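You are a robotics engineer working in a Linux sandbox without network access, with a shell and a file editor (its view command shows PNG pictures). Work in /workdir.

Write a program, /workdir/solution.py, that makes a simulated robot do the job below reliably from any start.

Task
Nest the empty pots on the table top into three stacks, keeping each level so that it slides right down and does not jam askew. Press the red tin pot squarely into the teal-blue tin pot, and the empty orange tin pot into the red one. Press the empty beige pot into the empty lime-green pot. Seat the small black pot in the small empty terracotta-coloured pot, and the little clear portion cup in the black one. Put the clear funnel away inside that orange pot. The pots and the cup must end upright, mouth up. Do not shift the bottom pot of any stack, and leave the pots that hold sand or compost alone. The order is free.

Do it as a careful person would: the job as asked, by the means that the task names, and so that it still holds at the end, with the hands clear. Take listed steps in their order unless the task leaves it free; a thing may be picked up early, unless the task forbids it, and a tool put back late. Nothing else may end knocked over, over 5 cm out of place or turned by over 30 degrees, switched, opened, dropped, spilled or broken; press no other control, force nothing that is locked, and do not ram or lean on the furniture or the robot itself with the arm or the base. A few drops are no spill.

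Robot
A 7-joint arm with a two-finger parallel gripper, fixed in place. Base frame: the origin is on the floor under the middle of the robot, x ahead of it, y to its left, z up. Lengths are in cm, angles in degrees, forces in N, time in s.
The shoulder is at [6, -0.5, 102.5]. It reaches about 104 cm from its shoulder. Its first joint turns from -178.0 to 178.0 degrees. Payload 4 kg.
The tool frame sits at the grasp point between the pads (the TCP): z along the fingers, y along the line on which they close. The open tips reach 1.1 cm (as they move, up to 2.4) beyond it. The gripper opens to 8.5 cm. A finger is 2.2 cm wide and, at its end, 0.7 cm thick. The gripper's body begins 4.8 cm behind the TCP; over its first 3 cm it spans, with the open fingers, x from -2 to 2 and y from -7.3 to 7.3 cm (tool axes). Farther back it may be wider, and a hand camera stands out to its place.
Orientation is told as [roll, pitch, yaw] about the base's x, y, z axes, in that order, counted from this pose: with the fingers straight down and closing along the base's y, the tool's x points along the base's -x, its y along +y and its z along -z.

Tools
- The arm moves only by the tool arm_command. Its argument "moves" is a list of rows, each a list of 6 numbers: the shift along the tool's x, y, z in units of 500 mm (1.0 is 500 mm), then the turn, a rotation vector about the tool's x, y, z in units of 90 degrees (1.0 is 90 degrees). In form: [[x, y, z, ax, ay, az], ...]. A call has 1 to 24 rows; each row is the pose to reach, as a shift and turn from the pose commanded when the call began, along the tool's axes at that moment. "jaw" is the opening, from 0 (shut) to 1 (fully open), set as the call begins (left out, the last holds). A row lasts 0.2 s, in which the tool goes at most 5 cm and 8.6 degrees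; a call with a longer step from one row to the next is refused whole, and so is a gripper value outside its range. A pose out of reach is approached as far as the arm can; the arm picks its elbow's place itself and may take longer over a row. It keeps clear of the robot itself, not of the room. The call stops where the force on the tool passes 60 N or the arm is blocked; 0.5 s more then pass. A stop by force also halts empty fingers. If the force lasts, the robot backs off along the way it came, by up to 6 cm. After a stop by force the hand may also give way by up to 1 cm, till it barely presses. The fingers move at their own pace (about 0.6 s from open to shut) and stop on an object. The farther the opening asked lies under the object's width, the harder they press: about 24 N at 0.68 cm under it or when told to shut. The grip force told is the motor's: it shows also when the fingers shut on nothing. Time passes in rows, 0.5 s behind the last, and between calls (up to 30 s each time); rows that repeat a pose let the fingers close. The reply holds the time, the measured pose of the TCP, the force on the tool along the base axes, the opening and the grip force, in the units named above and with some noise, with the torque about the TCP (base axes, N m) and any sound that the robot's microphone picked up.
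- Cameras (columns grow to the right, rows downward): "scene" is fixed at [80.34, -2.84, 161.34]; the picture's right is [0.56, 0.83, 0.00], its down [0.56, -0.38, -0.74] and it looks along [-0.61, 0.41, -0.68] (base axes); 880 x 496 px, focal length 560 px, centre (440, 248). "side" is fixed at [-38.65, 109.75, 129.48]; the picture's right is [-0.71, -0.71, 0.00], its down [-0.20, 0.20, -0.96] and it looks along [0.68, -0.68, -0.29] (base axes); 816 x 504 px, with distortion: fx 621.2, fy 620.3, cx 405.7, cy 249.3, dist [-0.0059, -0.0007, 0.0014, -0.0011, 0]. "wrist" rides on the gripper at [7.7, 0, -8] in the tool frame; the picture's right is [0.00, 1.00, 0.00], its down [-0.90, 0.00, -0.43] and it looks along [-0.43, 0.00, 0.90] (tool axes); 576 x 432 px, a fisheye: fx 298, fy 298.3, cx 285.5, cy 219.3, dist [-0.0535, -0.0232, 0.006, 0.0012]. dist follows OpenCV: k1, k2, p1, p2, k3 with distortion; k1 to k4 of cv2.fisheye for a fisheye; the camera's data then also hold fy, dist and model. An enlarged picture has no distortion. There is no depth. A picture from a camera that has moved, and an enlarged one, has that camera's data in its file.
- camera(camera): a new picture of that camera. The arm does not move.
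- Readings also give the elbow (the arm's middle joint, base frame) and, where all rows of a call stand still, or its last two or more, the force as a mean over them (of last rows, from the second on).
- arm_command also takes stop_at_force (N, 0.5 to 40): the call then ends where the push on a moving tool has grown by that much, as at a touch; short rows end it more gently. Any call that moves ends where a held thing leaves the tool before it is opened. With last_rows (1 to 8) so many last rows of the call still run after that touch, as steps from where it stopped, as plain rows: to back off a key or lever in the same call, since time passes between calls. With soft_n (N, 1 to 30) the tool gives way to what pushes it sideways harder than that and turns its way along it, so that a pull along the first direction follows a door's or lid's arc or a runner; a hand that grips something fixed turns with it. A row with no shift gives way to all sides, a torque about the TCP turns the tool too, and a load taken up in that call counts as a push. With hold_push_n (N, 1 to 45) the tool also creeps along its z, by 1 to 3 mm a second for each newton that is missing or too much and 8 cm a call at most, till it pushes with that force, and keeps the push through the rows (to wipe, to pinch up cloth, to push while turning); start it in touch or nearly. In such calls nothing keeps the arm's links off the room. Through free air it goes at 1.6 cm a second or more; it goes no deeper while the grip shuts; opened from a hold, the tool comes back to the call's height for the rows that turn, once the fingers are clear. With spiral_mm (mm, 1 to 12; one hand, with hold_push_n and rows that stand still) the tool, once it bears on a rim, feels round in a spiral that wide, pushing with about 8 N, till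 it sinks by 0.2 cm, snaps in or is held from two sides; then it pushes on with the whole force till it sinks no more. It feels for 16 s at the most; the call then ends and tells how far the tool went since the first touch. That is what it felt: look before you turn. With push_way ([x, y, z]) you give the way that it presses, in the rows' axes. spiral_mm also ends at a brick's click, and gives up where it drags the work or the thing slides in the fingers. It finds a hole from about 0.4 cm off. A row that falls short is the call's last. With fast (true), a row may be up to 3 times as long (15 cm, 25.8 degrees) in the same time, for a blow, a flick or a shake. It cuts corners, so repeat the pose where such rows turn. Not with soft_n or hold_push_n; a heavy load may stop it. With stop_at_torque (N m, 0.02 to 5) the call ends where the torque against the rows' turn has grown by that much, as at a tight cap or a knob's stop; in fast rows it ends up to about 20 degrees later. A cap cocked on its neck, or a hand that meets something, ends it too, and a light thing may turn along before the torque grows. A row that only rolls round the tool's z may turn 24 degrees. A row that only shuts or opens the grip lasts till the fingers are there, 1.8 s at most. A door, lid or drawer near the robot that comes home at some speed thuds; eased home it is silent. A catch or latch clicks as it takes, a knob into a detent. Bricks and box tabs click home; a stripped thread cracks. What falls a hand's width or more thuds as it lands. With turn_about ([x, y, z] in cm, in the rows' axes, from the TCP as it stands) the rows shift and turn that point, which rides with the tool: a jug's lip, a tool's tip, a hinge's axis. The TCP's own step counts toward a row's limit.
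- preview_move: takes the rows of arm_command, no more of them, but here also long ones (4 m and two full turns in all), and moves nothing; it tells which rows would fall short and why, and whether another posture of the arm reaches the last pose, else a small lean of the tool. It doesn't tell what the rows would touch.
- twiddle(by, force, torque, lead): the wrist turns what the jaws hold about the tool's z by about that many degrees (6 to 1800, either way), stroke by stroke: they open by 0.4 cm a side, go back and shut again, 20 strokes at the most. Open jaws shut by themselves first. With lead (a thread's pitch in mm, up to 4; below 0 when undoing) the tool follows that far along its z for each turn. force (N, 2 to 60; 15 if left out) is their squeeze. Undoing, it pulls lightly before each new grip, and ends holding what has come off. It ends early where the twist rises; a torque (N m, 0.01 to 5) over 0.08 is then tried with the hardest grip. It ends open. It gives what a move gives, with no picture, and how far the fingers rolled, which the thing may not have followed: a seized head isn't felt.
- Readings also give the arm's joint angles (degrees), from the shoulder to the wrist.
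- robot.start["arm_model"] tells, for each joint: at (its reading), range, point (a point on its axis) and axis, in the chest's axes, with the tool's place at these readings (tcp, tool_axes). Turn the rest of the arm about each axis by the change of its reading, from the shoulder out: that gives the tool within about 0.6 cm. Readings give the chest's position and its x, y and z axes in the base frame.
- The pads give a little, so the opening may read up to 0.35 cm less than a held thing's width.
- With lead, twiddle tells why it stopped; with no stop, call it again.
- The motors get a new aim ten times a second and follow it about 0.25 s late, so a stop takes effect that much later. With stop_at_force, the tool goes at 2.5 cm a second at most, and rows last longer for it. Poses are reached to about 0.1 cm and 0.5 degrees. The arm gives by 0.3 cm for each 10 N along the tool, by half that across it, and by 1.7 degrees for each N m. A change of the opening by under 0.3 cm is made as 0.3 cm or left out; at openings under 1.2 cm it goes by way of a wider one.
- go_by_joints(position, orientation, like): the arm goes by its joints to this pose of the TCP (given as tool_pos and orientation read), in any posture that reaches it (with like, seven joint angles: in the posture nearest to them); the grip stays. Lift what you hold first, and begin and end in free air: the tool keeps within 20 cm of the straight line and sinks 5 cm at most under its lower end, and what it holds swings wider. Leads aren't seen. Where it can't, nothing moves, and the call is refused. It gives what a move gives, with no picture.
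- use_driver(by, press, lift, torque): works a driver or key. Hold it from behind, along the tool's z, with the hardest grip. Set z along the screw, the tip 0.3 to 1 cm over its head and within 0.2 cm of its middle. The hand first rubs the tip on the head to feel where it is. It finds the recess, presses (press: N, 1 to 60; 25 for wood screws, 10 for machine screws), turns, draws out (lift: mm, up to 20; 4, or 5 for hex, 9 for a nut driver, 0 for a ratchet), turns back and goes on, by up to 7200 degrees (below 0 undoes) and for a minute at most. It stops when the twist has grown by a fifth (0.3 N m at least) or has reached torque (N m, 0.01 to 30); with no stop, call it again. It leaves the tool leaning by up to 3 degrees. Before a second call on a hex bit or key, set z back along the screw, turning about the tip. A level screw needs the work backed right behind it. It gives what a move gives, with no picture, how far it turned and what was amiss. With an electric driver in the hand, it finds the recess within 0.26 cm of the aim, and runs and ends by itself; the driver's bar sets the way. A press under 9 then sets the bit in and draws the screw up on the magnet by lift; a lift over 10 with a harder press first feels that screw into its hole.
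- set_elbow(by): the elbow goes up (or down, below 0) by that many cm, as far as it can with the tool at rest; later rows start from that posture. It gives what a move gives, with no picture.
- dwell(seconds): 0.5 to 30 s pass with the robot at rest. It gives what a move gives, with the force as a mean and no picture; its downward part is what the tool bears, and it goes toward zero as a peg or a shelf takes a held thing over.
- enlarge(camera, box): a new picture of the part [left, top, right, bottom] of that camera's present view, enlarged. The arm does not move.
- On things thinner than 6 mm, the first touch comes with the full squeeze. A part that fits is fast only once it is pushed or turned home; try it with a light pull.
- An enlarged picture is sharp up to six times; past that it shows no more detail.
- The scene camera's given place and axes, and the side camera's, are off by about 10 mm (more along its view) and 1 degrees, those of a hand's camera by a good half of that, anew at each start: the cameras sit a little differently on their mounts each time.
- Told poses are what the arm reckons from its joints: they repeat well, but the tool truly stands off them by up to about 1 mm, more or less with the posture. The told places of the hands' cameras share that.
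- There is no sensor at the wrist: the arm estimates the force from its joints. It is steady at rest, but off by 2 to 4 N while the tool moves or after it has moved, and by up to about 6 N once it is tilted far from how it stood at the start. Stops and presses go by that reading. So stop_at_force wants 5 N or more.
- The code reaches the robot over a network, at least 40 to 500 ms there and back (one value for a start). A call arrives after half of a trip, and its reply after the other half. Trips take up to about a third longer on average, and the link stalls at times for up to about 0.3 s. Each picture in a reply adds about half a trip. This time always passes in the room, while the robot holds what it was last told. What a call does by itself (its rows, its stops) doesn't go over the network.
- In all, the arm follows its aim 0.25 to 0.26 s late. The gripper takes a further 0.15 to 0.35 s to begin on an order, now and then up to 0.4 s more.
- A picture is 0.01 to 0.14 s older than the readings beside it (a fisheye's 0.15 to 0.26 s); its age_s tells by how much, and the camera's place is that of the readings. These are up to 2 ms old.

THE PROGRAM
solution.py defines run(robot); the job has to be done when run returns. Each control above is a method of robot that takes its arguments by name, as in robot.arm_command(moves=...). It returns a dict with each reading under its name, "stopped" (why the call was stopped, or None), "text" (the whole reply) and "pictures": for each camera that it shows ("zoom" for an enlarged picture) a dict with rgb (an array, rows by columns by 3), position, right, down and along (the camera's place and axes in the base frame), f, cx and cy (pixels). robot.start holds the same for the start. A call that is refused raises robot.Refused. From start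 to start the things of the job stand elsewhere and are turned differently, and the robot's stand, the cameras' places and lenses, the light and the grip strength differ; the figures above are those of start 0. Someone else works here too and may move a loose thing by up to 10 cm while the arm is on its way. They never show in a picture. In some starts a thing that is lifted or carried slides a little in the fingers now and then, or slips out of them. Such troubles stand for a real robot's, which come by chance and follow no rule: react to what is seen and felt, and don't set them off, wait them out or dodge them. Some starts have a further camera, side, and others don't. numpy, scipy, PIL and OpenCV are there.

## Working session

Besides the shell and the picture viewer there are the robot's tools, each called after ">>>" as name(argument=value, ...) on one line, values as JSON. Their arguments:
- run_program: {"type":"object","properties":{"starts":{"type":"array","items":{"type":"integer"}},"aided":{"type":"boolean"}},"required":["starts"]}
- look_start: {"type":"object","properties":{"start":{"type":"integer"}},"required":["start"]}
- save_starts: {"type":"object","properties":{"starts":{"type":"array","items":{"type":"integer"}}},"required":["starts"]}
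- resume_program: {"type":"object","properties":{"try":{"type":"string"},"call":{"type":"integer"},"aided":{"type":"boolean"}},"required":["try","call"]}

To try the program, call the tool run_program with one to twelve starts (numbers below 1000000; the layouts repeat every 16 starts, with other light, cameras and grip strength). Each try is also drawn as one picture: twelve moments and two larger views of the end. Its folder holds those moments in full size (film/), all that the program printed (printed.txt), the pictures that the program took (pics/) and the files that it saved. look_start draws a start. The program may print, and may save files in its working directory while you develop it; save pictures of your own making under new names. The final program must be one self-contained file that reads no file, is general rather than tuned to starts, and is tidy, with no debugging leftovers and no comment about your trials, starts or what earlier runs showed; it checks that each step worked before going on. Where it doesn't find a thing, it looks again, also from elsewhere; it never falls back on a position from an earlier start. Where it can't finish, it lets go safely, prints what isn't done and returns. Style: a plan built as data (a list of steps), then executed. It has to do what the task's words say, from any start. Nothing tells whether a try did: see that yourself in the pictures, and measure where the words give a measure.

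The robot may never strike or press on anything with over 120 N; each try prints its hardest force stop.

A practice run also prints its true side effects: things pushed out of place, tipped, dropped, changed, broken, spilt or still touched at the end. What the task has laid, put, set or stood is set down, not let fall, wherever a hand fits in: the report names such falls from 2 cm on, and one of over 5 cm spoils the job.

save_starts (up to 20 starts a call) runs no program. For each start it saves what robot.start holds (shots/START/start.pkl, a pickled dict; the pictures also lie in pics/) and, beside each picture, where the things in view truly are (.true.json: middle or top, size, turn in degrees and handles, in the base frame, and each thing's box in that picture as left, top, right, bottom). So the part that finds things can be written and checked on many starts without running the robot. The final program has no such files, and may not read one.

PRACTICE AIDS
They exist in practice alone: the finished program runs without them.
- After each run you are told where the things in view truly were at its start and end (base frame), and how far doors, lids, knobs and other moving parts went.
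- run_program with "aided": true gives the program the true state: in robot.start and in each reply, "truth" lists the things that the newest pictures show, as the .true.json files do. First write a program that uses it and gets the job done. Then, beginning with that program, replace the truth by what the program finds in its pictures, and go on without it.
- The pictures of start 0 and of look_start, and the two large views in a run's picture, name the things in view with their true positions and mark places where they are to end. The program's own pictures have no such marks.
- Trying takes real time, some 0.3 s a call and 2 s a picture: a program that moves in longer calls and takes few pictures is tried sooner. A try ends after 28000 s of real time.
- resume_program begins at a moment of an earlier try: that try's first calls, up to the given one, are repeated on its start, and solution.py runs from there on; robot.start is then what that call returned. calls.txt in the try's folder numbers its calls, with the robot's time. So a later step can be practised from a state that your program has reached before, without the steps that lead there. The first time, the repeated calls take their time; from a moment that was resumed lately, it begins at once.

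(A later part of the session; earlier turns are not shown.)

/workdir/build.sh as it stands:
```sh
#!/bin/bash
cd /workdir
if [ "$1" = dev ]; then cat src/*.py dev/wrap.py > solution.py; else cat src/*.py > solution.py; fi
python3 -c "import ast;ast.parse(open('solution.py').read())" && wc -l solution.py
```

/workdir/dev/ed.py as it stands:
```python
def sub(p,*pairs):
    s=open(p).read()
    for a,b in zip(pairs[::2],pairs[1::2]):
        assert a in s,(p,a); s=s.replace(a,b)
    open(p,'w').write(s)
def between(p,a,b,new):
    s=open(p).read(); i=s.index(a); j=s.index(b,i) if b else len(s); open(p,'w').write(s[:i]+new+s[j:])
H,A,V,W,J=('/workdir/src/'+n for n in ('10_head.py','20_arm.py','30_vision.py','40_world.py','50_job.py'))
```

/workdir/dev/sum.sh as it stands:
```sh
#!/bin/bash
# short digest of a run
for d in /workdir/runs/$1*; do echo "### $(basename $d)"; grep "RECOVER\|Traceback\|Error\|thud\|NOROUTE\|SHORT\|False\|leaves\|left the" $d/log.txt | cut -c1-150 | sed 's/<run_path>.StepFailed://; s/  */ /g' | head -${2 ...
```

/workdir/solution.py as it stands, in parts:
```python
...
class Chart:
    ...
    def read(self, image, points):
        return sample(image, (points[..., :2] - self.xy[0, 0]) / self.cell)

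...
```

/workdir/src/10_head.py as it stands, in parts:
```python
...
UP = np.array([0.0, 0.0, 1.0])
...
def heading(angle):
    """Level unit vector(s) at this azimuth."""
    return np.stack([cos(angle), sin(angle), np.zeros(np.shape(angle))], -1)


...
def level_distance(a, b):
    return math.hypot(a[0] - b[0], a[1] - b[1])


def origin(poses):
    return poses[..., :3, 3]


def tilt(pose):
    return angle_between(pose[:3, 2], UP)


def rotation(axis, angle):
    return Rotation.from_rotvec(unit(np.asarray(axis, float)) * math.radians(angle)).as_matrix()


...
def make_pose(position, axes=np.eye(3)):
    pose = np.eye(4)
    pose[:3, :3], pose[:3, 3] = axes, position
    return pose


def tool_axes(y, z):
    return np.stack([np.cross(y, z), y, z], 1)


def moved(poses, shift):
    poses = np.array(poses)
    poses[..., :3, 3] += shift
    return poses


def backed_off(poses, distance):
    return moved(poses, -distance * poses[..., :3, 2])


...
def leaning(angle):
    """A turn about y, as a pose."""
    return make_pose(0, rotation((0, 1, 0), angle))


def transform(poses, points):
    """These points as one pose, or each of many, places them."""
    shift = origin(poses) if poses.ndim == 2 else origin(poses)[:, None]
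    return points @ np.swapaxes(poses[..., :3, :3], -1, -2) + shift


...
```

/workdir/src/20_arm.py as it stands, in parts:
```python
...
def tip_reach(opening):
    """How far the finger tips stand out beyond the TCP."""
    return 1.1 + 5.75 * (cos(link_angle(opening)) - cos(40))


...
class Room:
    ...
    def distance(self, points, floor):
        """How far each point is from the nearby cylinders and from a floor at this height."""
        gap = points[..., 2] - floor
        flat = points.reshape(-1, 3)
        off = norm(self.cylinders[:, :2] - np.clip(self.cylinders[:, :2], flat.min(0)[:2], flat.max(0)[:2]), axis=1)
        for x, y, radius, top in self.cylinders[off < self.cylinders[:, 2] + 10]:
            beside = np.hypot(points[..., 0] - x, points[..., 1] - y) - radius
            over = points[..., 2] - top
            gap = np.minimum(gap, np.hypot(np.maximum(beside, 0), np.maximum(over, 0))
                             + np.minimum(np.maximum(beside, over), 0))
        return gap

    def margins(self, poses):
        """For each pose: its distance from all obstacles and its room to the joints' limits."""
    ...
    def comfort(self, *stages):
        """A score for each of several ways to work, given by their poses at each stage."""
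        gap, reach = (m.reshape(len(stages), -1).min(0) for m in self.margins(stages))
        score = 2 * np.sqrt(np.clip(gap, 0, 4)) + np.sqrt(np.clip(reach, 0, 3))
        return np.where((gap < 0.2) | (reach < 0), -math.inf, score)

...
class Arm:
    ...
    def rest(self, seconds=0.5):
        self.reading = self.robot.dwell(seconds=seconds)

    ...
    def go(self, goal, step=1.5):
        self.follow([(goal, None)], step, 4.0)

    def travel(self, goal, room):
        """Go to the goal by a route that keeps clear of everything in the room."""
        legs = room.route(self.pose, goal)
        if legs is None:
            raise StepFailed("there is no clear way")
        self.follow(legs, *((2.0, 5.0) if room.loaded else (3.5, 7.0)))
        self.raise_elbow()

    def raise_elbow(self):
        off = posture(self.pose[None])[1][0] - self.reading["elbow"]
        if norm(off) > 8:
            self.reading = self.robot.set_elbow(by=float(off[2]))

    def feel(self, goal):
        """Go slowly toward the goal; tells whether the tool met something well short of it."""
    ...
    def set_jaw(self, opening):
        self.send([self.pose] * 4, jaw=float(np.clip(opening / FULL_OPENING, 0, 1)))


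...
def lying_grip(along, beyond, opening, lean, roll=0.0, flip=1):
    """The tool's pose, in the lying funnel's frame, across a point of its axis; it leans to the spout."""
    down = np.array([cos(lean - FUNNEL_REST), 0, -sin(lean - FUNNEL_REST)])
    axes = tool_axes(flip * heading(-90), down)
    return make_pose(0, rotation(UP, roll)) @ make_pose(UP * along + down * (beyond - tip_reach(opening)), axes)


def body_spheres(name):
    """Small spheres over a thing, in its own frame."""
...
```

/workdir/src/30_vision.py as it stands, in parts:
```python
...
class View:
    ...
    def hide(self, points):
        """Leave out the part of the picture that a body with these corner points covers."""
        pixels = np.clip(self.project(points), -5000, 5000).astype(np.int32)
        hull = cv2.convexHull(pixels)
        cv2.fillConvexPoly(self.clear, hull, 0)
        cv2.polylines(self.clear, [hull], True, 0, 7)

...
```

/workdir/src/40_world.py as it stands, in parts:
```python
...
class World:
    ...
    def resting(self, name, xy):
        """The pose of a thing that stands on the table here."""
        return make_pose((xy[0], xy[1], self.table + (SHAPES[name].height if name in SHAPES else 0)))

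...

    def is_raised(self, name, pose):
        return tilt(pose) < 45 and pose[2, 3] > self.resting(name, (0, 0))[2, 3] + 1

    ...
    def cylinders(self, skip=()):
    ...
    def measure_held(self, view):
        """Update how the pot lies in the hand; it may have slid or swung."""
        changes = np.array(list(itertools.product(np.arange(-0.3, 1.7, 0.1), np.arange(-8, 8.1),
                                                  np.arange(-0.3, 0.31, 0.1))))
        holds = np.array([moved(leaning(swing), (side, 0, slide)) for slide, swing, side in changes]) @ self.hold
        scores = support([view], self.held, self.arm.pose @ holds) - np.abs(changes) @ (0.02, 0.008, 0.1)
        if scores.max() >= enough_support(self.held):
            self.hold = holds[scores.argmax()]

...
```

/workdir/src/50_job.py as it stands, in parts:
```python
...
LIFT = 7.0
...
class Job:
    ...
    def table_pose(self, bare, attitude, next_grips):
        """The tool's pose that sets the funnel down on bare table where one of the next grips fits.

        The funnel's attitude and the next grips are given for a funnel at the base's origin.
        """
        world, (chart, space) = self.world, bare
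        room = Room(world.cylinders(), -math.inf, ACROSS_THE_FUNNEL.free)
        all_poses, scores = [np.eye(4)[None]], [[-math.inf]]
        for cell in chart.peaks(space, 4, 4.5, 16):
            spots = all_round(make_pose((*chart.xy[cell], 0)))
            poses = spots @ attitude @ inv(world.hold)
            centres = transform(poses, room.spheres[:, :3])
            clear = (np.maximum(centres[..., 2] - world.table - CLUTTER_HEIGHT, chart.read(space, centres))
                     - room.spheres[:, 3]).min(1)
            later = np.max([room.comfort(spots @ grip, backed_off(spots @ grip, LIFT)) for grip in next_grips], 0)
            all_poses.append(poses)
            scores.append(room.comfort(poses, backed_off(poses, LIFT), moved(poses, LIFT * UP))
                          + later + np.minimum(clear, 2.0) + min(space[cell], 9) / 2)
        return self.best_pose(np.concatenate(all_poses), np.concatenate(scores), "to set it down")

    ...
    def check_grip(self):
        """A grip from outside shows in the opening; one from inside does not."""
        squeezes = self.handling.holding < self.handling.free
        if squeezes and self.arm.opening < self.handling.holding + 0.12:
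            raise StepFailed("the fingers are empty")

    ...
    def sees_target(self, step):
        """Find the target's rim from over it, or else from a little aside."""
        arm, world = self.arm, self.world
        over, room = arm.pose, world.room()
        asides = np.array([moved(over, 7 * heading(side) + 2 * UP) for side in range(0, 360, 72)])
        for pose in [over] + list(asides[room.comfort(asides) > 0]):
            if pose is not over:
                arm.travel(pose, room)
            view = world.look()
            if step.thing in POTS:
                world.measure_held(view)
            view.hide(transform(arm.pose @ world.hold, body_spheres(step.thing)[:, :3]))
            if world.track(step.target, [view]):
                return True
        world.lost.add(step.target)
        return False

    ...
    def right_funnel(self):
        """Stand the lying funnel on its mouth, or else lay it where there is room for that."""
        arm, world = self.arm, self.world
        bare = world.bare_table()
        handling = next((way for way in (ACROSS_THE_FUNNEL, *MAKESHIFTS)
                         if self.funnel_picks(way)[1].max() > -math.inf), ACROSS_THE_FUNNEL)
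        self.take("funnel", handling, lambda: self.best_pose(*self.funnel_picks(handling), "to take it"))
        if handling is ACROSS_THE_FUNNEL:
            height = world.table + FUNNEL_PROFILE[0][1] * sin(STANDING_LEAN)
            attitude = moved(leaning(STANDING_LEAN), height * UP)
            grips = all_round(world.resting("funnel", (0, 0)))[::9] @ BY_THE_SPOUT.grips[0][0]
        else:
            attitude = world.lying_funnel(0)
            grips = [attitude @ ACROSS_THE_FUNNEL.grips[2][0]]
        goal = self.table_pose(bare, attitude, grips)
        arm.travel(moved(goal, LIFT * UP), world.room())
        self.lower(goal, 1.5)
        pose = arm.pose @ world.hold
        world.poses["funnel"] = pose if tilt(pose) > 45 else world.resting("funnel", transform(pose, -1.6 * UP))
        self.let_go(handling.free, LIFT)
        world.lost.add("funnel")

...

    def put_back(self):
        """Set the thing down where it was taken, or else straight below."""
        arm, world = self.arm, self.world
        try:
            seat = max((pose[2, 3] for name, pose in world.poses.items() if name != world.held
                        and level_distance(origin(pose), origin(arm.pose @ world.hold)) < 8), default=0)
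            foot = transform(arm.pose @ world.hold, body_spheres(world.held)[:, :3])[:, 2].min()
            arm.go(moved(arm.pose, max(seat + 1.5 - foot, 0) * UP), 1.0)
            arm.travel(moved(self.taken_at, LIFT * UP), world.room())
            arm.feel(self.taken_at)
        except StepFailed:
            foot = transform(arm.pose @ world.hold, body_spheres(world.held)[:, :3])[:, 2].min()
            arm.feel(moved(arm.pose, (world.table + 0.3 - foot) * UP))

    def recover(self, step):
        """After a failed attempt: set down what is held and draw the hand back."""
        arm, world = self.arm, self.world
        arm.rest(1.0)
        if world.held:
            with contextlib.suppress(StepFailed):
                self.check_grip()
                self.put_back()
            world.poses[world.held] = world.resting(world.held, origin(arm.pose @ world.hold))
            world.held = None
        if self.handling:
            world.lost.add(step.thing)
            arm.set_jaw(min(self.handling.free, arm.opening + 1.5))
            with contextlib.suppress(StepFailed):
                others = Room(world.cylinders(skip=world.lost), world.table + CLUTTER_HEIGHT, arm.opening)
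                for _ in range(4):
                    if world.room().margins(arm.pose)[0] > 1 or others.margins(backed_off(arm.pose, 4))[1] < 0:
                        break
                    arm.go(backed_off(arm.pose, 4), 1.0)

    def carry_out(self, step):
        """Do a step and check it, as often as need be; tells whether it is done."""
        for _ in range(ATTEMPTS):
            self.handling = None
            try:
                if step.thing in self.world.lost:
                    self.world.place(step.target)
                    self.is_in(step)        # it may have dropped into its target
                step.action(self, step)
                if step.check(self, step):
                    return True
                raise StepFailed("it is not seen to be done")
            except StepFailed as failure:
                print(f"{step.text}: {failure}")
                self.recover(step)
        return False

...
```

>>> resume_program(try="runs/027_start45", call=223, aided=true)

```text
start 45: the program ran to its end; ended at 1278 s after 428 calls; force stops 0; side effects: none; picture: runs/030_start45/film.png
truly, at the start (base frame, cm): tin plant pot middle [51.0, 34.8, 91.7], turned -25.0 degrees; tin plant pot middle [29.7, 29.7, 91.6], turned 135.0 degrees; tin plant pot middle [44.3, 13.8, 91.6], turned 66.0 degrees; fibre plant pot middle [49.9, 51.1, 90.3], turned 135.0 degrees; fibre plant pot middle [35.4, 45.3, 90.5], turned 135.0 degrees; spare nursery pot middle [64.1, 27.2, 88.1], turned -28.0 degrees; spare nursery pot middle [16.3, 65.3, 88.1], turned 54.0 degrees; portion cup middle [11.3, 58.0, 87.1], turned 135.0 degrees; funnel middle [24.4, 51.2, 86.6], turned 100.0 degrees; pebble middle [16.0, 41.7, 90.9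], turned -57.0 degrees; planting stick middle [28.9, 15.6, 85.2], turned 99.0 degrees; cork stopper middle [21.3, 15.6, 87.2], turned -175.0 degrees; cork stopper middle [10.8, 24.4, 87.2], turned 135.0 degrees; planting stick middle [55.7, 39.2, 85.2], turned 105.0 degrees; pebble middle [21.3, 50.1, 85.9], turned 173.0 degrees; terrarium middle [7.9, 41.9, 98.5], turned 135.0 degrees
truly, at the end (base frame, cm): tin plant pot middle [29.8, 29.6, 95.4], turned -13.0 degrees; tin plant pot middle [29.8, 29.6, 91.6], turned 135.0 degrees; tin plant pot middle [29.8, 29.7, 98.3], turned 75.0 degrees; fibre plant pot middle [35.5, 45.4, 92.9], turned -152.0 degrees; fibre plant pot middle [35.5, 45.4, 90.5], turned 135.0 degrees; spare nursery pot middle [16.2, 65.5, 90.2], turned 22.0 degrees; spare nursery pot middle [16.2, 65.5, 88.1], turned 53.0 degrees; portion cup middle [16.2, 65.5, 89.6], turned -95.0 degrees; funnel middle [29.9, 29.6, 96.1], turned -48.0 degrees; cork stopper middle [21.3, 15.6, 87.2], turned -175.0 degrees; planting stick middle [28.9, 15.6, 85.2], turned 99.0 degrees; pebble middle [16.0, 41.7, 90.9], turned -57.0 degrees; cork stopper middle [10.8, 24.4, 87.2], turned 135.0 degrees; terrarium middle [7.9, 41.9, 98.5], turned 135.0 degrees; pebble middle [6.9, 44.4, 91.0], turned -176.0 degrees; pebble middle [20.9, 48.6, 85.9], turned 172.0 degrees
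put the funnel away in the orange pot: the fingers met something on the way in
put the funnel away in the orange pot: the fingers met something on the way in
put the funnel away in the orange pot: the fingers met something on the way in
put the funnel away in the orange pot: the fingers met something on the way in
put the funnel away in the orange pot: the fingers met something on the way in
All steps are done.
```

```bash
cd /workdir && cut -c1-150 runs/030*/log.txt | sed 's/  */ /g' | sed -n '5,22p'
```

```text
 547.1 #10 sweep
 590.6 #19 pose to take it score 3.67 of 6 at [23.14, 51.97, 87.81] tilt 9.45
 597.7 #20 track funnel 1 True [0.19] [27.76, 49.25, 88.01] err [0.02, -0.18, 0.11] tilt 109.0/71
 604.2 #20 !! arm_command [0.9, -0.1, 1.5]
 605.5 #20 !! arm_command [1.2, -0.2, 1.3]
 605.5 #20 RECOVER <run_path>.StepFailed: the fingers met something on the way in
 617.4 #21 within funnel False [0.19] rise -17.05 off 19.9 err [0.02, -0.18, 0.11] tilt 109.0/71
 617.4 #21 locate funnel
 636.3 #23 track funnel 2 True [0.29] [27.72, 49.29, 88.01] err [-0.03, -0.15, 0.11] tilt 109.0/71
 636.3 #23 sweep
 677.7 #32 pose to take it score 3.65 of 6 at [23.16, 51.99, 87.81] tilt 9.45
 685.8 #33 track funnel 1 True [0.19] [27.78, 49.23, 88.01] err [0.04, -0.2, 0.11] tilt 109.0/71
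 692.1 #33 !! arm_command [2.0, -0.2, 2.3]
 693.4 #33 !! arm_command [1.7, 0.2, 1.9]
 693.4 #33 RECOVER <run_path>.StepFailed: the fingers met something on the way in
 705.1 #34 within funnel False [0.19] rise -17.05 off 19.88 err [0.04, -0.2, 0.11] tilt 109.0/71
 705.1 #34 locate funnel
 722.0 #36 track funnel 2 True [0.3] [27.75, 49.3, 88.01] err [-0.01, -0.16, 0.11] tilt 109.0/71
```

```bash
cd /workdir && ./build.sh && python3 - <<'E'
import ast,re,collections
src=open('solution.py').read(); t=ast.parse(src)
words=collections.Counter(re.findall(r'[A-Za-z_]\w*',src))
names=[n.name for n in ast.walk(t) if isinstance(n,(ast.FunctionDef,ast.ClassDef))]
names+=[x.id for n in t.body if isinstance(n,ast.Assign) for x in ast.walk(n) if isinstance(x,ast.Name) and isinstance(x.ctx,ast.Store)]
names+=[a.asname or a.name for n in t.body if isinstance(n,(ast.Import,ast.ImportFrom)) for a in n.names]
print('unused',[n for n in names if words[n]<2])
attrs={n.attr for n in ast.walk(t) if isinstance(n,ast.Attribute) and isinstance(n.ctx,ast.Store)}-{n.attr for n in ast.walk(t) if isinstance(n,ast.Attribute) and isinstance(n.ctx,ast.Load)}
print('attrs',attrs)
for f in ast.walk(t):
    if isinstance(f,ast.FunctionDef):
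        st={x.id for x in ast.walk(f) if isinstance(x,ast.Name) and isinstance(x.ctx,ast.Store)}|{a.arg for a in f.args.args}
        ld={x.id for x in ast.walk(f) if isinstance(x,ast.Name) and isinstance(x.ctx,ast.Load)}
        if st-ld-{'_','self'}: print(f.name,st-ld-{'_','self'})
L=src.split('\n'); print(len(L),collections.Counter(min(len(l)//5*5,125) for l in L if len(l)>100))
for i,l in enumerate(L):
    if len(l)>110: print(i+1,l.strip()[:100])
E
```

```text
1612 solution.py
unused ['run', '__add__']
attrs set()
1613 Counter({100: 30, 105: 28, 110: 5, 115: 1})
266 off = norm(self.cylinders[:, :2] - np.clip(self.cylinders[:, :2], flat.min(0)[:2], flat.max(0)[:2]),
453 return make_pose(0, rotation(UP, roll)) @ make_pose(UP * along + down * (beyond - tip_reach(opening)
1162 holds = np.array([moved(leaning(swing), (side, 0, slide)) for slide, swing, side in changes]) @ self
1332 later = np.max([room.comfort(spots @ grip, backed_off(spots @ grip, LIFT)) for grip in next_grips], 
1496 world.poses["funnel"] = pose if tilt(pose) > 45 else world.resting("funnel", transform(pose, -1.6 * 
1559 if world.room().margins(arm.pose)[0] > 1 or others.margins(backed_off(arm.pose, 4))[1] < 0:
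```

```bash
cd /workdir && python3 - <<'E'
exec(open('dev/ed.py').read())
sub(A,'''        flat = points.reshape(-1, 3)
        off = norm(self.cylinders[:, :2] - np.clip(self.cylinders[:, :2], flat.min(0)[:2], flat.max(0)[:2]), axis=1)
''','''        flat, axes = points.reshape(-1, 3)[:, :2], self.cylinders[:, :2]
        off = norm(axes - np.clip(axes, flat.min(0), flat.max(0)), axis=1)
''','''    axes = tool_axes(flip * heading(-90), down)
    return make_pose(0, rotation(UP, roll)) @ make_pose(UP * along + down * (beyond - tip_reach(opening)), axes)
''','''    grip = make_pose(UP * along + down * (beyond - tip_reach(opening)), tool_axes(flip * heading(-90), down))
    return make_pose(0, rotation(UP, roll)) @ grip
''','''        if norm(off) > 8:
            self.reading = self.robot.set_elbow(by=float(off[2]))
''','''        if norm(off) > 8:
            with contextlib.suppress(self.robot.Refused):
                self.reading = self.robot.set_elbow(by=float(off[2]))
''')
sub(W,'''        holds = np.array([moved(leaning(swing), (side, 0, slide)) for slide, swing, side in changes]) @ self.hold
''','''        holds = np.array([moved(leaning(swing), (side, 0, slide)) @ self.hold
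                          for slide, swing, side in changes])
''','''    def is_raised(self''','''    def held_pose(self):
        return self.arm.pose @ self.hold

    def held_points(self):
        """Points on the surface of the thing in the hand."""
        return transform(self.held_pose(), body_spheres(self.held)[:, :3])

    def is_raised(self''')
sub(J,'''            later = np.max([room.comfort(spots @ grip, backed_off(spots @ grip, LIFT)) for grip in next_grips], 0)
''','''            later = np.max([room.comfort(spots @ grip, backed_off(spots @ grip, LIFT))
                            for grip in next_grips], 0)
''','''view.hide(transform(arm.pose @ world.hold, body_spheres(step.thing)[:, :3]))''','view.hide(world.held_points())',
'''        pose = arm.pose @ world.hold
        world.poses["funnel"] = pose if tilt(pose) > 45 else world.resting("funnel", transform(pose, -1.6 * UP))
''','''        pose = world.held_pose()
        if tilt(pose) < 45:
            pose = world.resting("funnel", transform(pose, -1.6 * UP))
        world.poses["funnel"] = pose
''')
between(J,'    def put_back(self):','    def carry_out(','''    def put_back(self):
        """Set the thing down where it was taken, or else straight below."""
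        arm, world = self.arm, self.world
        try:
            rim = max((pose[2, 3] for name, pose in world.poses.items() if name != world.held
                       and level_distance(origin(pose), origin(world.held_pose())) < 8), default=0)
            arm.go(moved(arm.pose, max(rim + 1.5 - world.held_points()[:, 2].min(), 0) * UP), 1.0)
            arm.travel(moved(self.taken_at, LIFT * UP), world.room())
            arm.feel(self.taken_at)
        except StepFailed:
            arm.feel(moved(arm.pose, (world.table + 0.3 - world.held_points()[:, 2].min()) * UP))

    def back_away(self):
        """Open the fingers and draw them back until the hand is clear."""
        arm, world = self.arm, self.world
        arm.set_jaw(min(self.handling.free, arm.opening + 1.5))
        for _ in range(4):
            farther, room = backed_off(arm.pose, 4), world.room()
            if room.margins(arm.pose)[0] > 1 or room.margins(farther)[1] < 0:
                break
            arm.go(farther, 1.0)

    def recover(self, step):
        """After a failed attempt: set down what is held and draw the hand back."""
        world = self.world
        self.arm.rest(1.0)
        if world.held:
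            with contextlib.suppress(StepFailed):
                self.check_grip()
                self.put_back()
            world.poses[world.held] = world.resting(world.held, origin(world.held_pose()))
            world.held = None
        if self.handling:
            world.lost.add(step.thing)
            with contextlib.suppress(StepFailed):
                self.back_away()

''')
E
./build.sh dev
```

```text
1710 solution.py
```

>>> run_program(starts=[56,60,61,62,67,70], aided=true)

```text
start 56: the program ran to its end; ended at 741 s after 328 calls; force stops 0; side effects: none; picture: runs/031_start56/film.png
truly, at the start (base frame, cm): tin plant pot middle [51.0, 41.9, 91.7], turned -25.0 degrees; tin plant pot middle [29.7, 36.8, 91.6], turned 135.0 degrees; tin plant pot middle [43.0, 19.4, 91.6], turned 147.0 degrees; fibre plant pot middle [49.9, 58.2, 90.3], turned 135.0 degrees; fibre plant pot middle [35.4, 52.3, 90.5], turned 135.0 degrees; spare nursery pot middle [65.1, 39.6, 88.1], turned 135.0 degrees; spare nursery pot middle [16.4, 73.1, 88.1], turned -73.0 degrees; portion cup middle [11.3, 65.1, 87.1], turned 135.0 degrees; funnel middle [24.4, 58.2, 86.6], turned 100.0 degrees; pebble middle [16.0, 48.8, 90.9], turned -57.0 degrees; terrarium middle [7.9, 48.9, 98.5], turned 135.0 degrees; cork stopper middle [10.8, 31.5, 87.2], turned 135.0 degrees; pebble middle [6.9, 51.5, 91.0], turned -176.0 degrees; cork stopper middle [21.3, 22.7, 87.2], turned -175.0 degrees; planting stick middle [28.9, 22.6, 85.2], turned 99.0 degrees; pebble middle [21.3, 57.1, 85.9], turned 173.0 degrees
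truly, at the end (base frame, cm): tin plant pot middle [29.9, 37.1, 95.4], turned 54.0 degrees; tin plant pot middle [29.9, 37.2, 91.6], turned 135.0 degrees; tin plant pot middle [29.9, 37.1, 97.9], turned 178.0 degrees; fibre plant pot middle [35.5, 52.3, 92.8], turned 64.0 degrees; fibre plant pot middle [35.5, 52.3, 90.5], turned 138.0 degrees; spare nursery pot middle [16.6, 73.3, 90.5], turned -145.0 degrees; spare nursery pot middle [16.6, 73.3, 88.1], turned -74.0 degrees; portion cup middle [16.5, 72.9, 89.9], turned 33.0 degrees; funnel middle [29.9, 37.1, 95.7], turned -51.0 degrees; cork stopper middle [21.3, 22.7, 87.2], turned -175.0 degrees; planting stick middle [28.9, 22.6, 85.2], turned 99.0 degrees; cork stopper middle [10.8, 31.5, 87.2], turned 135.0 degrees; pebble middle [16.0, 48.8, 90.9], turned -57.0 degrees; terrarium middle [7.9, 48.9, 98.5], turned 135.0 degrees; pebble middle [6.9, 51.5, 91.0], turned -176.0 degrees
All steps are done.

start 60: the program ran to its end; ended at 718 s after 304 calls; force stops 0; side effects: none; picture: runs/031_start60/film.png
truly, at the start (base frame, cm): tin plant pot middle [43.9, 41.9, 91.7], turned -25.0 degrees; tin plant pot middle [22.6, 36.8, 91.6], turned 135.0 degrees; tin plant pot middle [34.4, 27.4, 91.6], turned 38.0 degrees; fibre plant pot middle [42.8, 58.2, 90.3], turned 135.0 degrees; fibre plant pot middle [28.3, 52.3, 90.5], turned 135.0 degrees; spare nursery pot middle [58.0, 39.6, 88.1], turned 135.0 degrees; spare nursery pot middle [11.3, 70.7, 88.1], turned 135.0 degrees; portion cup middle [4.2, 65.1, 87.1], turned 135.0 degrees; funnel middle [17.4, 58.2, 86.6], turned 100.0 degrees; pebble middle [8.9, 48.8, 90.9], turned -57.0 degrees; terrarium middle [0.8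, 48.9, 98.5], turned 135.0 degrees; pebble middle [-0.2, 51.5, 91.0], turned -176.0 degrees; cork stopper middle [3.8, 31.5, 87.2], turned 135.0 degrees; cork stopper middle [14.2, 22.7, 87.2], turned -175.0 degrees; pebble middle [14.2, 57.1, 85.9], turned 173.0 degrees; planting stick middle [21.8, 22.6, 85.2], turned 99.0 degrees
truly, at the end (base frame, cm): tin plant pot middle [22.6, 37.0, 95.4], turned 66.0 degrees; tin plant pot middle [22.6, 37.0, 91.6], turned 136.0 degrees; tin plant pot middle [22.6, 37.0, 97.7], turned 64.0 degrees; fibre plant pot middle [28.2, 52.4, 93.0], turned 37.0 degrees; fibre plant pot middle [28.2, 52.4, 90.5], turned 136.0 degrees; spare nursery pot middle [11.3, 71.0, 90.3], turned -129.0 degrees; spare nursery pot middle [11.3, 71.0, 88.1], turned 137.0 degrees; portion cup middle [11.2, 71.0, 89.7], turned 9.0 degrees; funnel middle [22.6, 37.0, 95.5], turned -92.0 degrees; pebble middle [8.9, 48.8, 90.9], turned -57.0 degrees; cork stopper middle [14.2, 22.7, 87.2], turned -175.0 degrees; cork stopper middle [3.8, 31.5, 87.2], turned 135.0 degrees; terrarium middle [0.8, 48.9, 98.5], turned 135.0 degrees; planting stick middle [21.8, 22.6, 85.2], turned 99.0 degrees; pebble middle [-0.2, 51.5, 91.0], turned -176.0 degrees; pebble middle [14.2, 57.1, 85.9], turned 173.0 degrees
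All steps are done.

start 61: the program ran to its end; ended at 697 s after 314 calls; force stops 0; side effects: none; picture: runs/031_start61/film.png
truly, at the start (base frame, cm): tin plant pot middle [51.0, 34.8, 91.7], turned -25.0 degrees; tin plant pot middle [29.7, 29.7, 91.6], turned 135.0 degrees; tin plant pot middle [44.3, 13.8, 91.6], turned 66.0 degrees; fibre plant pot middle [49.9, 51.1, 90.3], turned 135.0 degrees; fibre plant pot middle [35.4, 45.3, 90.5], turned 135.0 degrees; spare nursery pot middle [64.1, 27.2, 88.1], turned -28.0 degrees; spare nursery pot middle [16.3, 65.3, 88.1], turned 54.0 degrees; portion cup middle [11.3, 58.0, 87.1], turned 135.0 degrees; funnel middle [24.4, 51.2, 86.6], turned 100.0 degrees; pebble middle [16.0, 41.7, 90.9], turned -57.0 degrees; terrarium middle [7.9, 41.9, 98.5], turned 135.0 degrees; pebble middle [6.9, 44.4, 91.0], turned -176.0 degrees; cork stopper middle [10.8, 24.4, 87.2], turned 135.0 degrees; cork stopper middle [21.3, 15.6, 87.2], turned -175.0 degrees; pebble middle [21.3, 50.1, 85.9], turned 173.0 degrees; planting stick middle [28.9, 15.6, 85.2], turned 99.0 degrees
truly, at the end (base frame, cm): tin plant pot middle [29.7, 29.8, 95.5], turned -6.0 degrees; tin plant pot middle [29.7, 29.8, 91.6], turned 138.0 degrees; tin plant pot middle [29.7, 29.8, 97.8], turned 74.0 degrees; fibre plant pot middle [35.3, 45.4, 92.9], turned -152.0 degrees; fibre plant pot middle [35.4, 45.4, 90.5], turned 135.0 degrees; spare nursery pot middle [16.3, 65.3, 90.3], turned 22.0 degrees; spare nursery pot middle [16.2, 65.3, 88.1], turned 53.0 degrees; portion cup middle [16.0, 65.3, 89.7], turned -94.0 degrees; funnel middle [29.7, 29.8, 95.6], turned -47.0 degrees; cork stopper middle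 [21.3, 15.6, 87.2], turned -175.0 degrees; planting stick middle [28.9, 15.6, 85.2], turned 99.0 degrees; pebble middle [16.0, 41.7, 90.9], turned -57.0 degrees; cork stopper middle [10.8, 24.4, 87.2], turned 135.0 degrees; terrarium middle [7.9, 41.9, 98.5], turned 135.0 degrees; pebble middle [6.9, 44.4, 91.0], turned -176.0 degrees; pebble middle [21.3, 50.1, 85.9], turned 173.0 degrees
All steps are done.

start 62: the program ran to its end; ended at 1178 s after 595 calls; force stops 0; side effects: none; picture: runs/031_start62/film.png
truly, at the start (base frame, cm): tin plant pot middle [51.0, 34.8, 91.7], turned -25.0 degrees; tin plant pot middle [29.7, 29.7, 91.6], turned 135.0 degrees; tin plant pot middle [42.7, 11.9, 91.6], turned -113.0 degrees; fibre plant pot middle [49.9, 51.1, 90.3], turned 135.0 degrees; fibre plant pot middle [35.4, 45.3, 90.5], turned 135.0 degrees; spare nursery pot middle [65.1, 32.5, 88.1], turned 135.0 degrees; spare nursery pot middle [18.4, 63.6, 88.1], turned 135.0 degrees; portion cup middle [11.3, 58.0, 87.1], turned 135.0 degrees; funnel middle [24.4, 51.2, 86.6], turned 100.0 degrees; planting stick middle [28.9, 15.6, 85.2], turned 99.0 degrees; cork stopper middle [21.3, 15.6, 87.2], turned -175.0 degrees; pebble middle [16.0, 41.7, 90.9], turned -57.0 degrees; cork stopper middle [10.8, 24.4, 87.2], turned 135.0 degrees; planting stick middle [55.7, 39.2, 85.2], turned 105.0 degrees; terrarium middle [7.9, 41.9, 98.5], turned 135.0 degrees; pebble middle [21.3, 50.1, 85.9], turned 173.0 degrees
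truly, at the end (base frame, cm): tin plant pot middle [29.6, 29.8, 95.4], turned -98.0 degrees; tin plant pot middle [29.6, 29.7, 91.6], turned 135.0 degrees; tin plant pot middle [79.5, -7.0, 6.6], turned -129.0 degrees; fibre plant pot middle [35.5, 45.1, 92.8], turned 158.0 degrees; fibre plant pot middle [35.5, 45.1, 90.5], turned 135.0 degrees; spare nursery pot middle [18.4, 63.8, 90.2], turned 165.0 degrees; spare nursery pot middle [18.4, 63.9, 88.1], turned 135.0 degrees; portion cup middle [17.8, 63.8, 89.6], turned -106.0 degrees; funnel middle [24.4, 51.2, 86.6], turned 100.0 degrees; pebble middle [6.9, 44.4, 91.0], turned -176.0 degrees; terrarium middle [7.9, 41.9, 98.5], turned 135.0 degrees; pebble middle [16.0, 41.7, 90.9], turned -57.0 degrees; cork stopper middle [10.8, 24.4, 87.2], turned 135.0 degrees
press the orange pot into the red one: the move was stopped: stopped in row 8: the held thing left the tool; the commanded pose is now the measured one
press the orange pot into the red one: the orange tin pot is not to be seen
press the orange pot into the red one: the orange tin pot is not to be seen
press the orange pot into the red one: the orange tin pot is not to be seen
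press the orange pot into the red one: the orange tin pot is not to be seen
press the orange pot into the red one: the orange tin pot is not to be seen
press the orange pot into the red one: the orange tin pot is not to be seen
press the orange pot into the red one: the orange tin pot is not to be seen
Not done: press the orange pot into the red one; put the funnel away in the orange pot

start 67: the program ran to its end; ended at 717 s after 311 calls; force stops 0; side effects: none; picture: runs/031_start67/film.png
truly, at the start (base frame, cm): tin plant pot middle [47.5, 38.4, 91.7], turned -25.0 degrees; tin plant pot middle [26.2, 33.2, 91.6], turned 135.0 degrees; tin plant pot middle [40.2, 21.8, 91.6], turned 127.0 degrees; fibre plant pot middle [46.4, 54.7, 90.3], turned 135.0 degrees; fibre plant pot middle [31.8, 48.8, 90.5], turned 135.0 degrees; spare nursery pot middle [61.5, 36.1, 88.1], turned 135.0 degrees; spare nursery pot middle [14.8, 67.2, 88.1], turned 135.0 degrees; portion cup middle [7.8, 61.5, 87.1], turned 135.0 degrees; funnel middle [20.9, 54.7, 86.6], turned 100.0 degrees; planting stick middle [25.3, 19.1, 85.2], turned 99.0 degrees; cork stopper middle [17.8, 19.1, 87.2], turned -175.0 degrees; cork stopper middle [7.3, 27.9, 87.2], turned 135.0 degrees
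truly, at the end (base frame, cm): tin plant pot middle [26.1, 33.3, 95.4], turned -16.0 degrees; tin plant pot middle [26.1, 33.3, 91.6], turned 136.0 degrees; tin plant pot middle [26.0, 33.2, 98.3], turned 149.0 degrees; fibre plant pot middle [31.7, 48.9, 92.8], turned -152.0 degrees; fibre plant pot middle [31.7, 48.9, 90.5], turned 133.0 degrees; spare nursery pot middle [14.7, 67.2, 90.5], turned -177.0 degrees; spare nursery pot middle [14.7, 67.2, 88.1], turned 135.0 degrees; portion cup middle [14.6, 67.2, 89.9], turned -44.0 degrees; funnel middle [26.2, 33.4, 96.1], turned -47.0 degrees; pebble middle [12.5, 45.2, 90.9], turned -57.0 degrees; cork stopper middle [17.8, 19.1, 87.2], turned -175.0 degrees; cork stopper middle [7.3, 27.9, 87.2], turned 135.0 degrees; terrarium middle [4.3, 45.4, 98.5], turned 135.0 degrees; pebble middle [3.3, 48.0, 91.0], turned -176.0 degrees; planting stick middle [25.3, 19.1, 85.2], turned 99.0 degrees; pebble middle [17.7, 53.6, 85.9], turned 173.0 degrees
All steps are done.

start 70: the program ran to its end; ended at 669 s after 308 calls; force stops 0; side effects: none; picture: runs/031_start70/film.png
truly, at the start (base frame, cm): tin plant pot middle [51.0, 34.8, 91.7], turned -25.0 degrees; tin plant pot middle [29.7, 29.7, 91.6], turned 135.0 degrees; tin plant pot middle [43.8, 13.0, 91.6], turned 49.0 degrees; fibre plant pot middle [49.9, 51.1, 90.3], turned 135.0 degrees; fibre plant pot middle [35.4, 45.3, 90.5], turned 135.0 degrees; spare nursery pot middle [65.1, 32.5, 88.1], turned 135.0 degrees; spare nursery pot middle [18.4, 63.6, 88.1], turned 135.0 degrees; portion cup middle [11.3, 58.0, 87.1], turned 135.0 degrees; funnel middle [24.4, 51.2, 86.6], turned 100.0 degrees; cork stopper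 middle [21.3, 15.6, 87.2], turned -175.0 degrees; planting stick middle [28.9, 15.6, 85.2], turned 99.0 degrees; cork stopper middle [10.8, 24.4, 87.2], turned 135.0 degrees; pebble middle [16.0, 41.7, 90.9], turned -57.0 degrees; terrarium middle [7.9, 41.9, 98.5], turned 135.0 degrees; planting stick middle [55.7, 39.2, 85.2], turned 105.0 degrees
truly, at the end (base frame, cm): tin plant pot middle [29.7, 29.6, 95.4], turned -13.0 degrees; tin plant pot middle [29.7, 29.6, 91.6], turned 135.0 degrees; tin plant pot middle [29.7, 29.6, 97.7], turned 63.0 degrees; fibre plant pot middle [35.4, 45.4, 92.9], turned -151.0 degrees; fibre plant pot middle [35.4, 45.4, 90.5], turned 135.0 degrees; spare nursery pot middle [18.2, 63.7, 90.3], turned -167.0 degrees; spare nursery pot middle [18.3, 63.7, 88.1], turned 134.0 degrees; portion cup middle [18.0, 63.7, 89.7], turned -107.0 degrees; funnel middle [29.8, 29.6, 95.5], turned -60.0 degrees; pebble middle [16.0, 41.7, 90.9], turned -57.0 degrees; terrarium middle [7.9, 41.9, 98.5], turned 135.0 degrees; cork stopper middle [21.3, 15.6, 87.2], turned -175.0 degrees; cork stopper middle [10.8, 24.4, 87.2], turned 135.0 degrees; pebble middle [6.9, 44.4, 91.0], turned -176.0 degrees; planting stick middle [28.9, 15.6, 85.2], turned 99.0 degrees; pebble middle [21.3, 50.1, 85.9], turned 173.0 degrees
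All steps are done.
```

```bash
cd /workdir; dev/sum.sh 031 | grep -v "track funnel 1\|NOROUTE"; tail -qn2 runs/031*/log.txt | grep cpu
```

```text
### 031_start56
 516.5 #47 track funnel 2 False [0.05, 0.1, 0.06, 0.06] [53.66, 21.22, 88.0] err [27.37, -40.26, 0.1] tilt 109.0/71
 533.2 #48 track funnel 3 False [0.05, 0.09, 0.07, 0.05] [53.66, 21.22, 88.0] err [27.37, -40.26, 0.1] tilt 109.0/71
 539.6 #49 track funnel 4 False [0.05, 0.09, 0.07, 0.06] [53.66, 21.22, 88.0] err [27.37, -40.26, 0.1] tilt 109.0/71
### 031_start60
### 031_start61
### 031_start62
 242.6 #25 SHORT [0.09, 0.14] goal [55.15, 14.48, 105.97] x [0.5, 0.87, 0.0] z [-0.11, 0.06, -0.99] room [9.16] j [13.3, 32.2, -0.1, 60.3, -4.8, 9
 242.6 #25 RECOVER the move was stopped: stopped in row 8: the held thing left the tool; the commanded pose is now the meas
 244.4 #25 !! dwell ['thud, thud'] [0.4, -0.5, -1.8]
 258.6 #27 within orange False [0.06, 0.1] rise -3.86 off 23.55 err [20.23, -12.11, 0.14] tilt 0.0/0
 264.9 #28 track orange 1 False [0.04, 0.09, 0.05] [49.83, 17.59, 98.34] err [20.23, -12.11, 0.14] tilt 0.0/0
 268.9 #29 track orange 2 False [0.03] [49.83, 17.59, 98.34] err [20.23, -12.11, 0.14] tilt 0.0/0
 273.6 #30 track orange 3 False [0.03, 0.03] [49.83, 17.59, 98.34] err [20.23, -12.11, 0.14] tilt 0.0/0
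 338.7 #40 track orange 1 False [-0.0, 0.13] [-5.87, 28.28, 98.34] err [-35.47, -1.42, 0.14] tilt 0.0/0
 343.6 #41 track orange 2 False [0.02, 0.09, 0.08] [-5.87, 28.28, 98.34] err [-35.47, -1.42, 0.14] tilt 0.0/0
 348.5 #42 track orange 3 False [0.01] [-5.87, 28.28, 98.34] err [-35.47, -1.42, 0.14] tilt 0.0/0
 353.6 #43 track orange 1 False [-0.0, 0.08] [-2.87, 30.98, 98.34] err [-32.47, 1.28, 0.14] tilt 0.0/0
 358.5 #44 track orange 2 False [-0.01] [-2.87, 30.98, 98.34] err [-32.47, 1.28, 0.14] tilt 0.0/0
### 031_start67
### 031_start70
 739.5 #69   ==> True cpu 103 MB 350
 715.8 #65   ==> True cpu 94 MB 352
 695.3 #66   ==> True cpu 99 MB 354
1172.9 #161  ==> False cpu 138 MB 350
 714.9 #66   ==> True cpu 96 MB 351
 667.9 #65   ==> True cpu 98 MB 350
```

```bash
cd /workdir && grep -n -B12 -A3 "SHORT" runs/031_start62/log.txt | cut -c1-420 | sed 's/  */ /g'; grep -n " 2[34][0-9]\.[0-9] s" runs/031_start62/calls.txt; grep "^2[34][0-9]\." runs/031_start62/joints.txt | cut -c1-140; grep -h "held " runs/031_start62/log.txt | cut -c1-120| sed 's/  */ /g'; ls runs/031_start62/film
```

```text
28- 198.7 #20 opened z 101.59 F [0.9, -0.6, -0.1] w 1.8 0.1 err [0.08, 0.11, 0.04] tilt 0.9/1
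29- 217.1 #22 nested red 2 0.67 shift [-0.08, 0.05, -0.04] err [0.06, -0.19, 0.11] tilt 1.5/1
30- 217.1 #22 within red True [0.65, 0.21] rise 3.86 off 0.1 err [0.06, -0.19, 0.11] tilt 1.5/1
31- 217.1 #22 ==> True cpu 52 MB 277
32- 217.1 #22 == STEP press the orange pot into the red one
33- 220.7 #22 pose to take it score 11.46 of 218 at [47.99, 8.81, 98.98] tilt 6.8
34- 226.1 #23 track orange 1 True [0.02, 0.62, 0.16, 0.1] [49.78, 17.4, 98.34] err [0.08, -0.2, 0.14] tilt 0.0/0
35- 226.1 #23 pose to take it score 11.46 of 288 at [55.04, 14.37, 98.98] tilt 6.8
36- 231.4 #24 track orange 1 True [0.64] [49.89, 17.51, 98.34] err [0.19, -0.09, 0.14] tilt 0.0/0
37- 237.4 #25 track orange 1 True [0.63] [49.92, 17.5, 98.34] err [0.22, -0.1, 0.14] tilt 0.0/0
38- 240.1 #25 grasp z 98.97 F [1.5, -1.3, -0.1] w 0.44 29.9 
39- 242.6 #25 !! arm_command [0.5, -0.4, -1.9]
40: 242.6 #25 SHORT [0.09, 0.14] goal [55.15, 14.48, 105.97] x [0.5, 0.87, 0.0] z [-0.11, 0.06, -0.99] room [9.16] j [13.3, 32.2, -0.1, 60.3, -4.8, 92.4, 46.7] elbow [27.91, 4.6, 138.1] [[27.9, 5.23, 138.05]] time: 242.6 tool_pos: [55.1, 14.56, 105.97] orientation: [-7.0, 0.1, -119.9] contact_force: [0.5, -0.4, -1.9] moment: [0.02, 0.01, 0.0] gripper_width: 0.0 finger_force: 26.7 joint angles: [13.3, 32.2,
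41- 242.6 #25 RECOVER <run_path>.StepFailed: the move was stopped: stopped in row 8: the held thing left the tool; the commanded pose is now the measured one
42- 244.4 #25 !! dwell ['thud, thud'] [0.4, -0.5, -1.8]
43- 258.6 #27 nested orange 2 0.12 shift [-0.28, 0.49, -1.19] err [-0.43, 0.67, 5.02] tilt 2.1/0
91:91 230.1 s arm_command
92:92 231.4 s dwell
93:93 231.7 s camera
94:94 233.2 s arm_command
95:95 236.0 s arm_command
96:96 237.4 s dwell
97:97 237.7 s camera
98:98 240.1 s arm_command
99:99 242.6 s arm_command
100:100 244.4 s dwell
101:101 246.5 s arm_command
230.1 arm_command  j [13.4, 33.0, 0.5, 65.7, -4.8, 86.4, 47.4] az 13 off [0.1, -0.4, 0.0] room 10.9
233.2 arm_command  j [13.5, 33.2, 0.5, 66.0, -4.8, 85.8, 47.2] az 13 off [0.1, -0.4, -0.0] room 11.1
236.0 arm_command  j [13.3, 33.8, 0.0, 70.5, -5.0, 80.7, 47.9] az 13 off [0.1, -0.5, -0.1] room 12.7
240.1 arm_command  j [13.3, 33.9, 0.0, 70.3, -5.0, 80.9, 47.9] az 13 off [0.2, -0.6, -0.0] room 12.6
242.6 arm_command  j [13.3, 32.2, -0.1, 60.3, -4.8, 92.4, 46.7] az 14 off [0.1, -0.7, 0.0] room 9.2
246.5 arm_command  j [13.3, 32.2, -0.1, 60.3, -4.8, 92.4, 46.7] az 14 off [0.2, -0.6, 0.0] room 9.2
 173.1 #19 held 0.6 [-0.1, 0.0, 0.1] 0.0 err [-0.01, -0.08, 0.06] tilt 0.1/1
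 180.4 #20 held 0.59 [0.0, 0.0, 0.0] 1.0 err [0.1, 0.07, 0.11] tilt 1.1/1
 242.6 #25 RECOVER <run_path>.StepFailed: the move was stopped: stopped in row 8: the held thing left the tool; the 
 569.4 #76 held 0.59 [0.0, 0.0, 0.4] 0.0 err [0.16, -0.04, -0.05] tilt 0.4/1
 575.0 #77 held 0.6 [-0.1, 0.0, 0.0] 0.0 err [0.05, 0.04, -0.13] tilt 0.1/1
 628.0 #82 held 0.5 [0.1, 0.0, 0.1] 0.0 err [0.13, -0.03, 0.07] tilt 0.3/1
 639.7 #83 held 0.43 [0.0, 0.0, 0.7] 0.0 err [0.13, 0.03, 0.0] tilt 0.2/2
00_0s.png
01_44s.png
02_91s.png
03_141s.png
04_216s.png
05_303s.png
06_377s.png
07_529s.png
08_726s.png
09_950s.png
10_1055s.png
11_1178s.png
```

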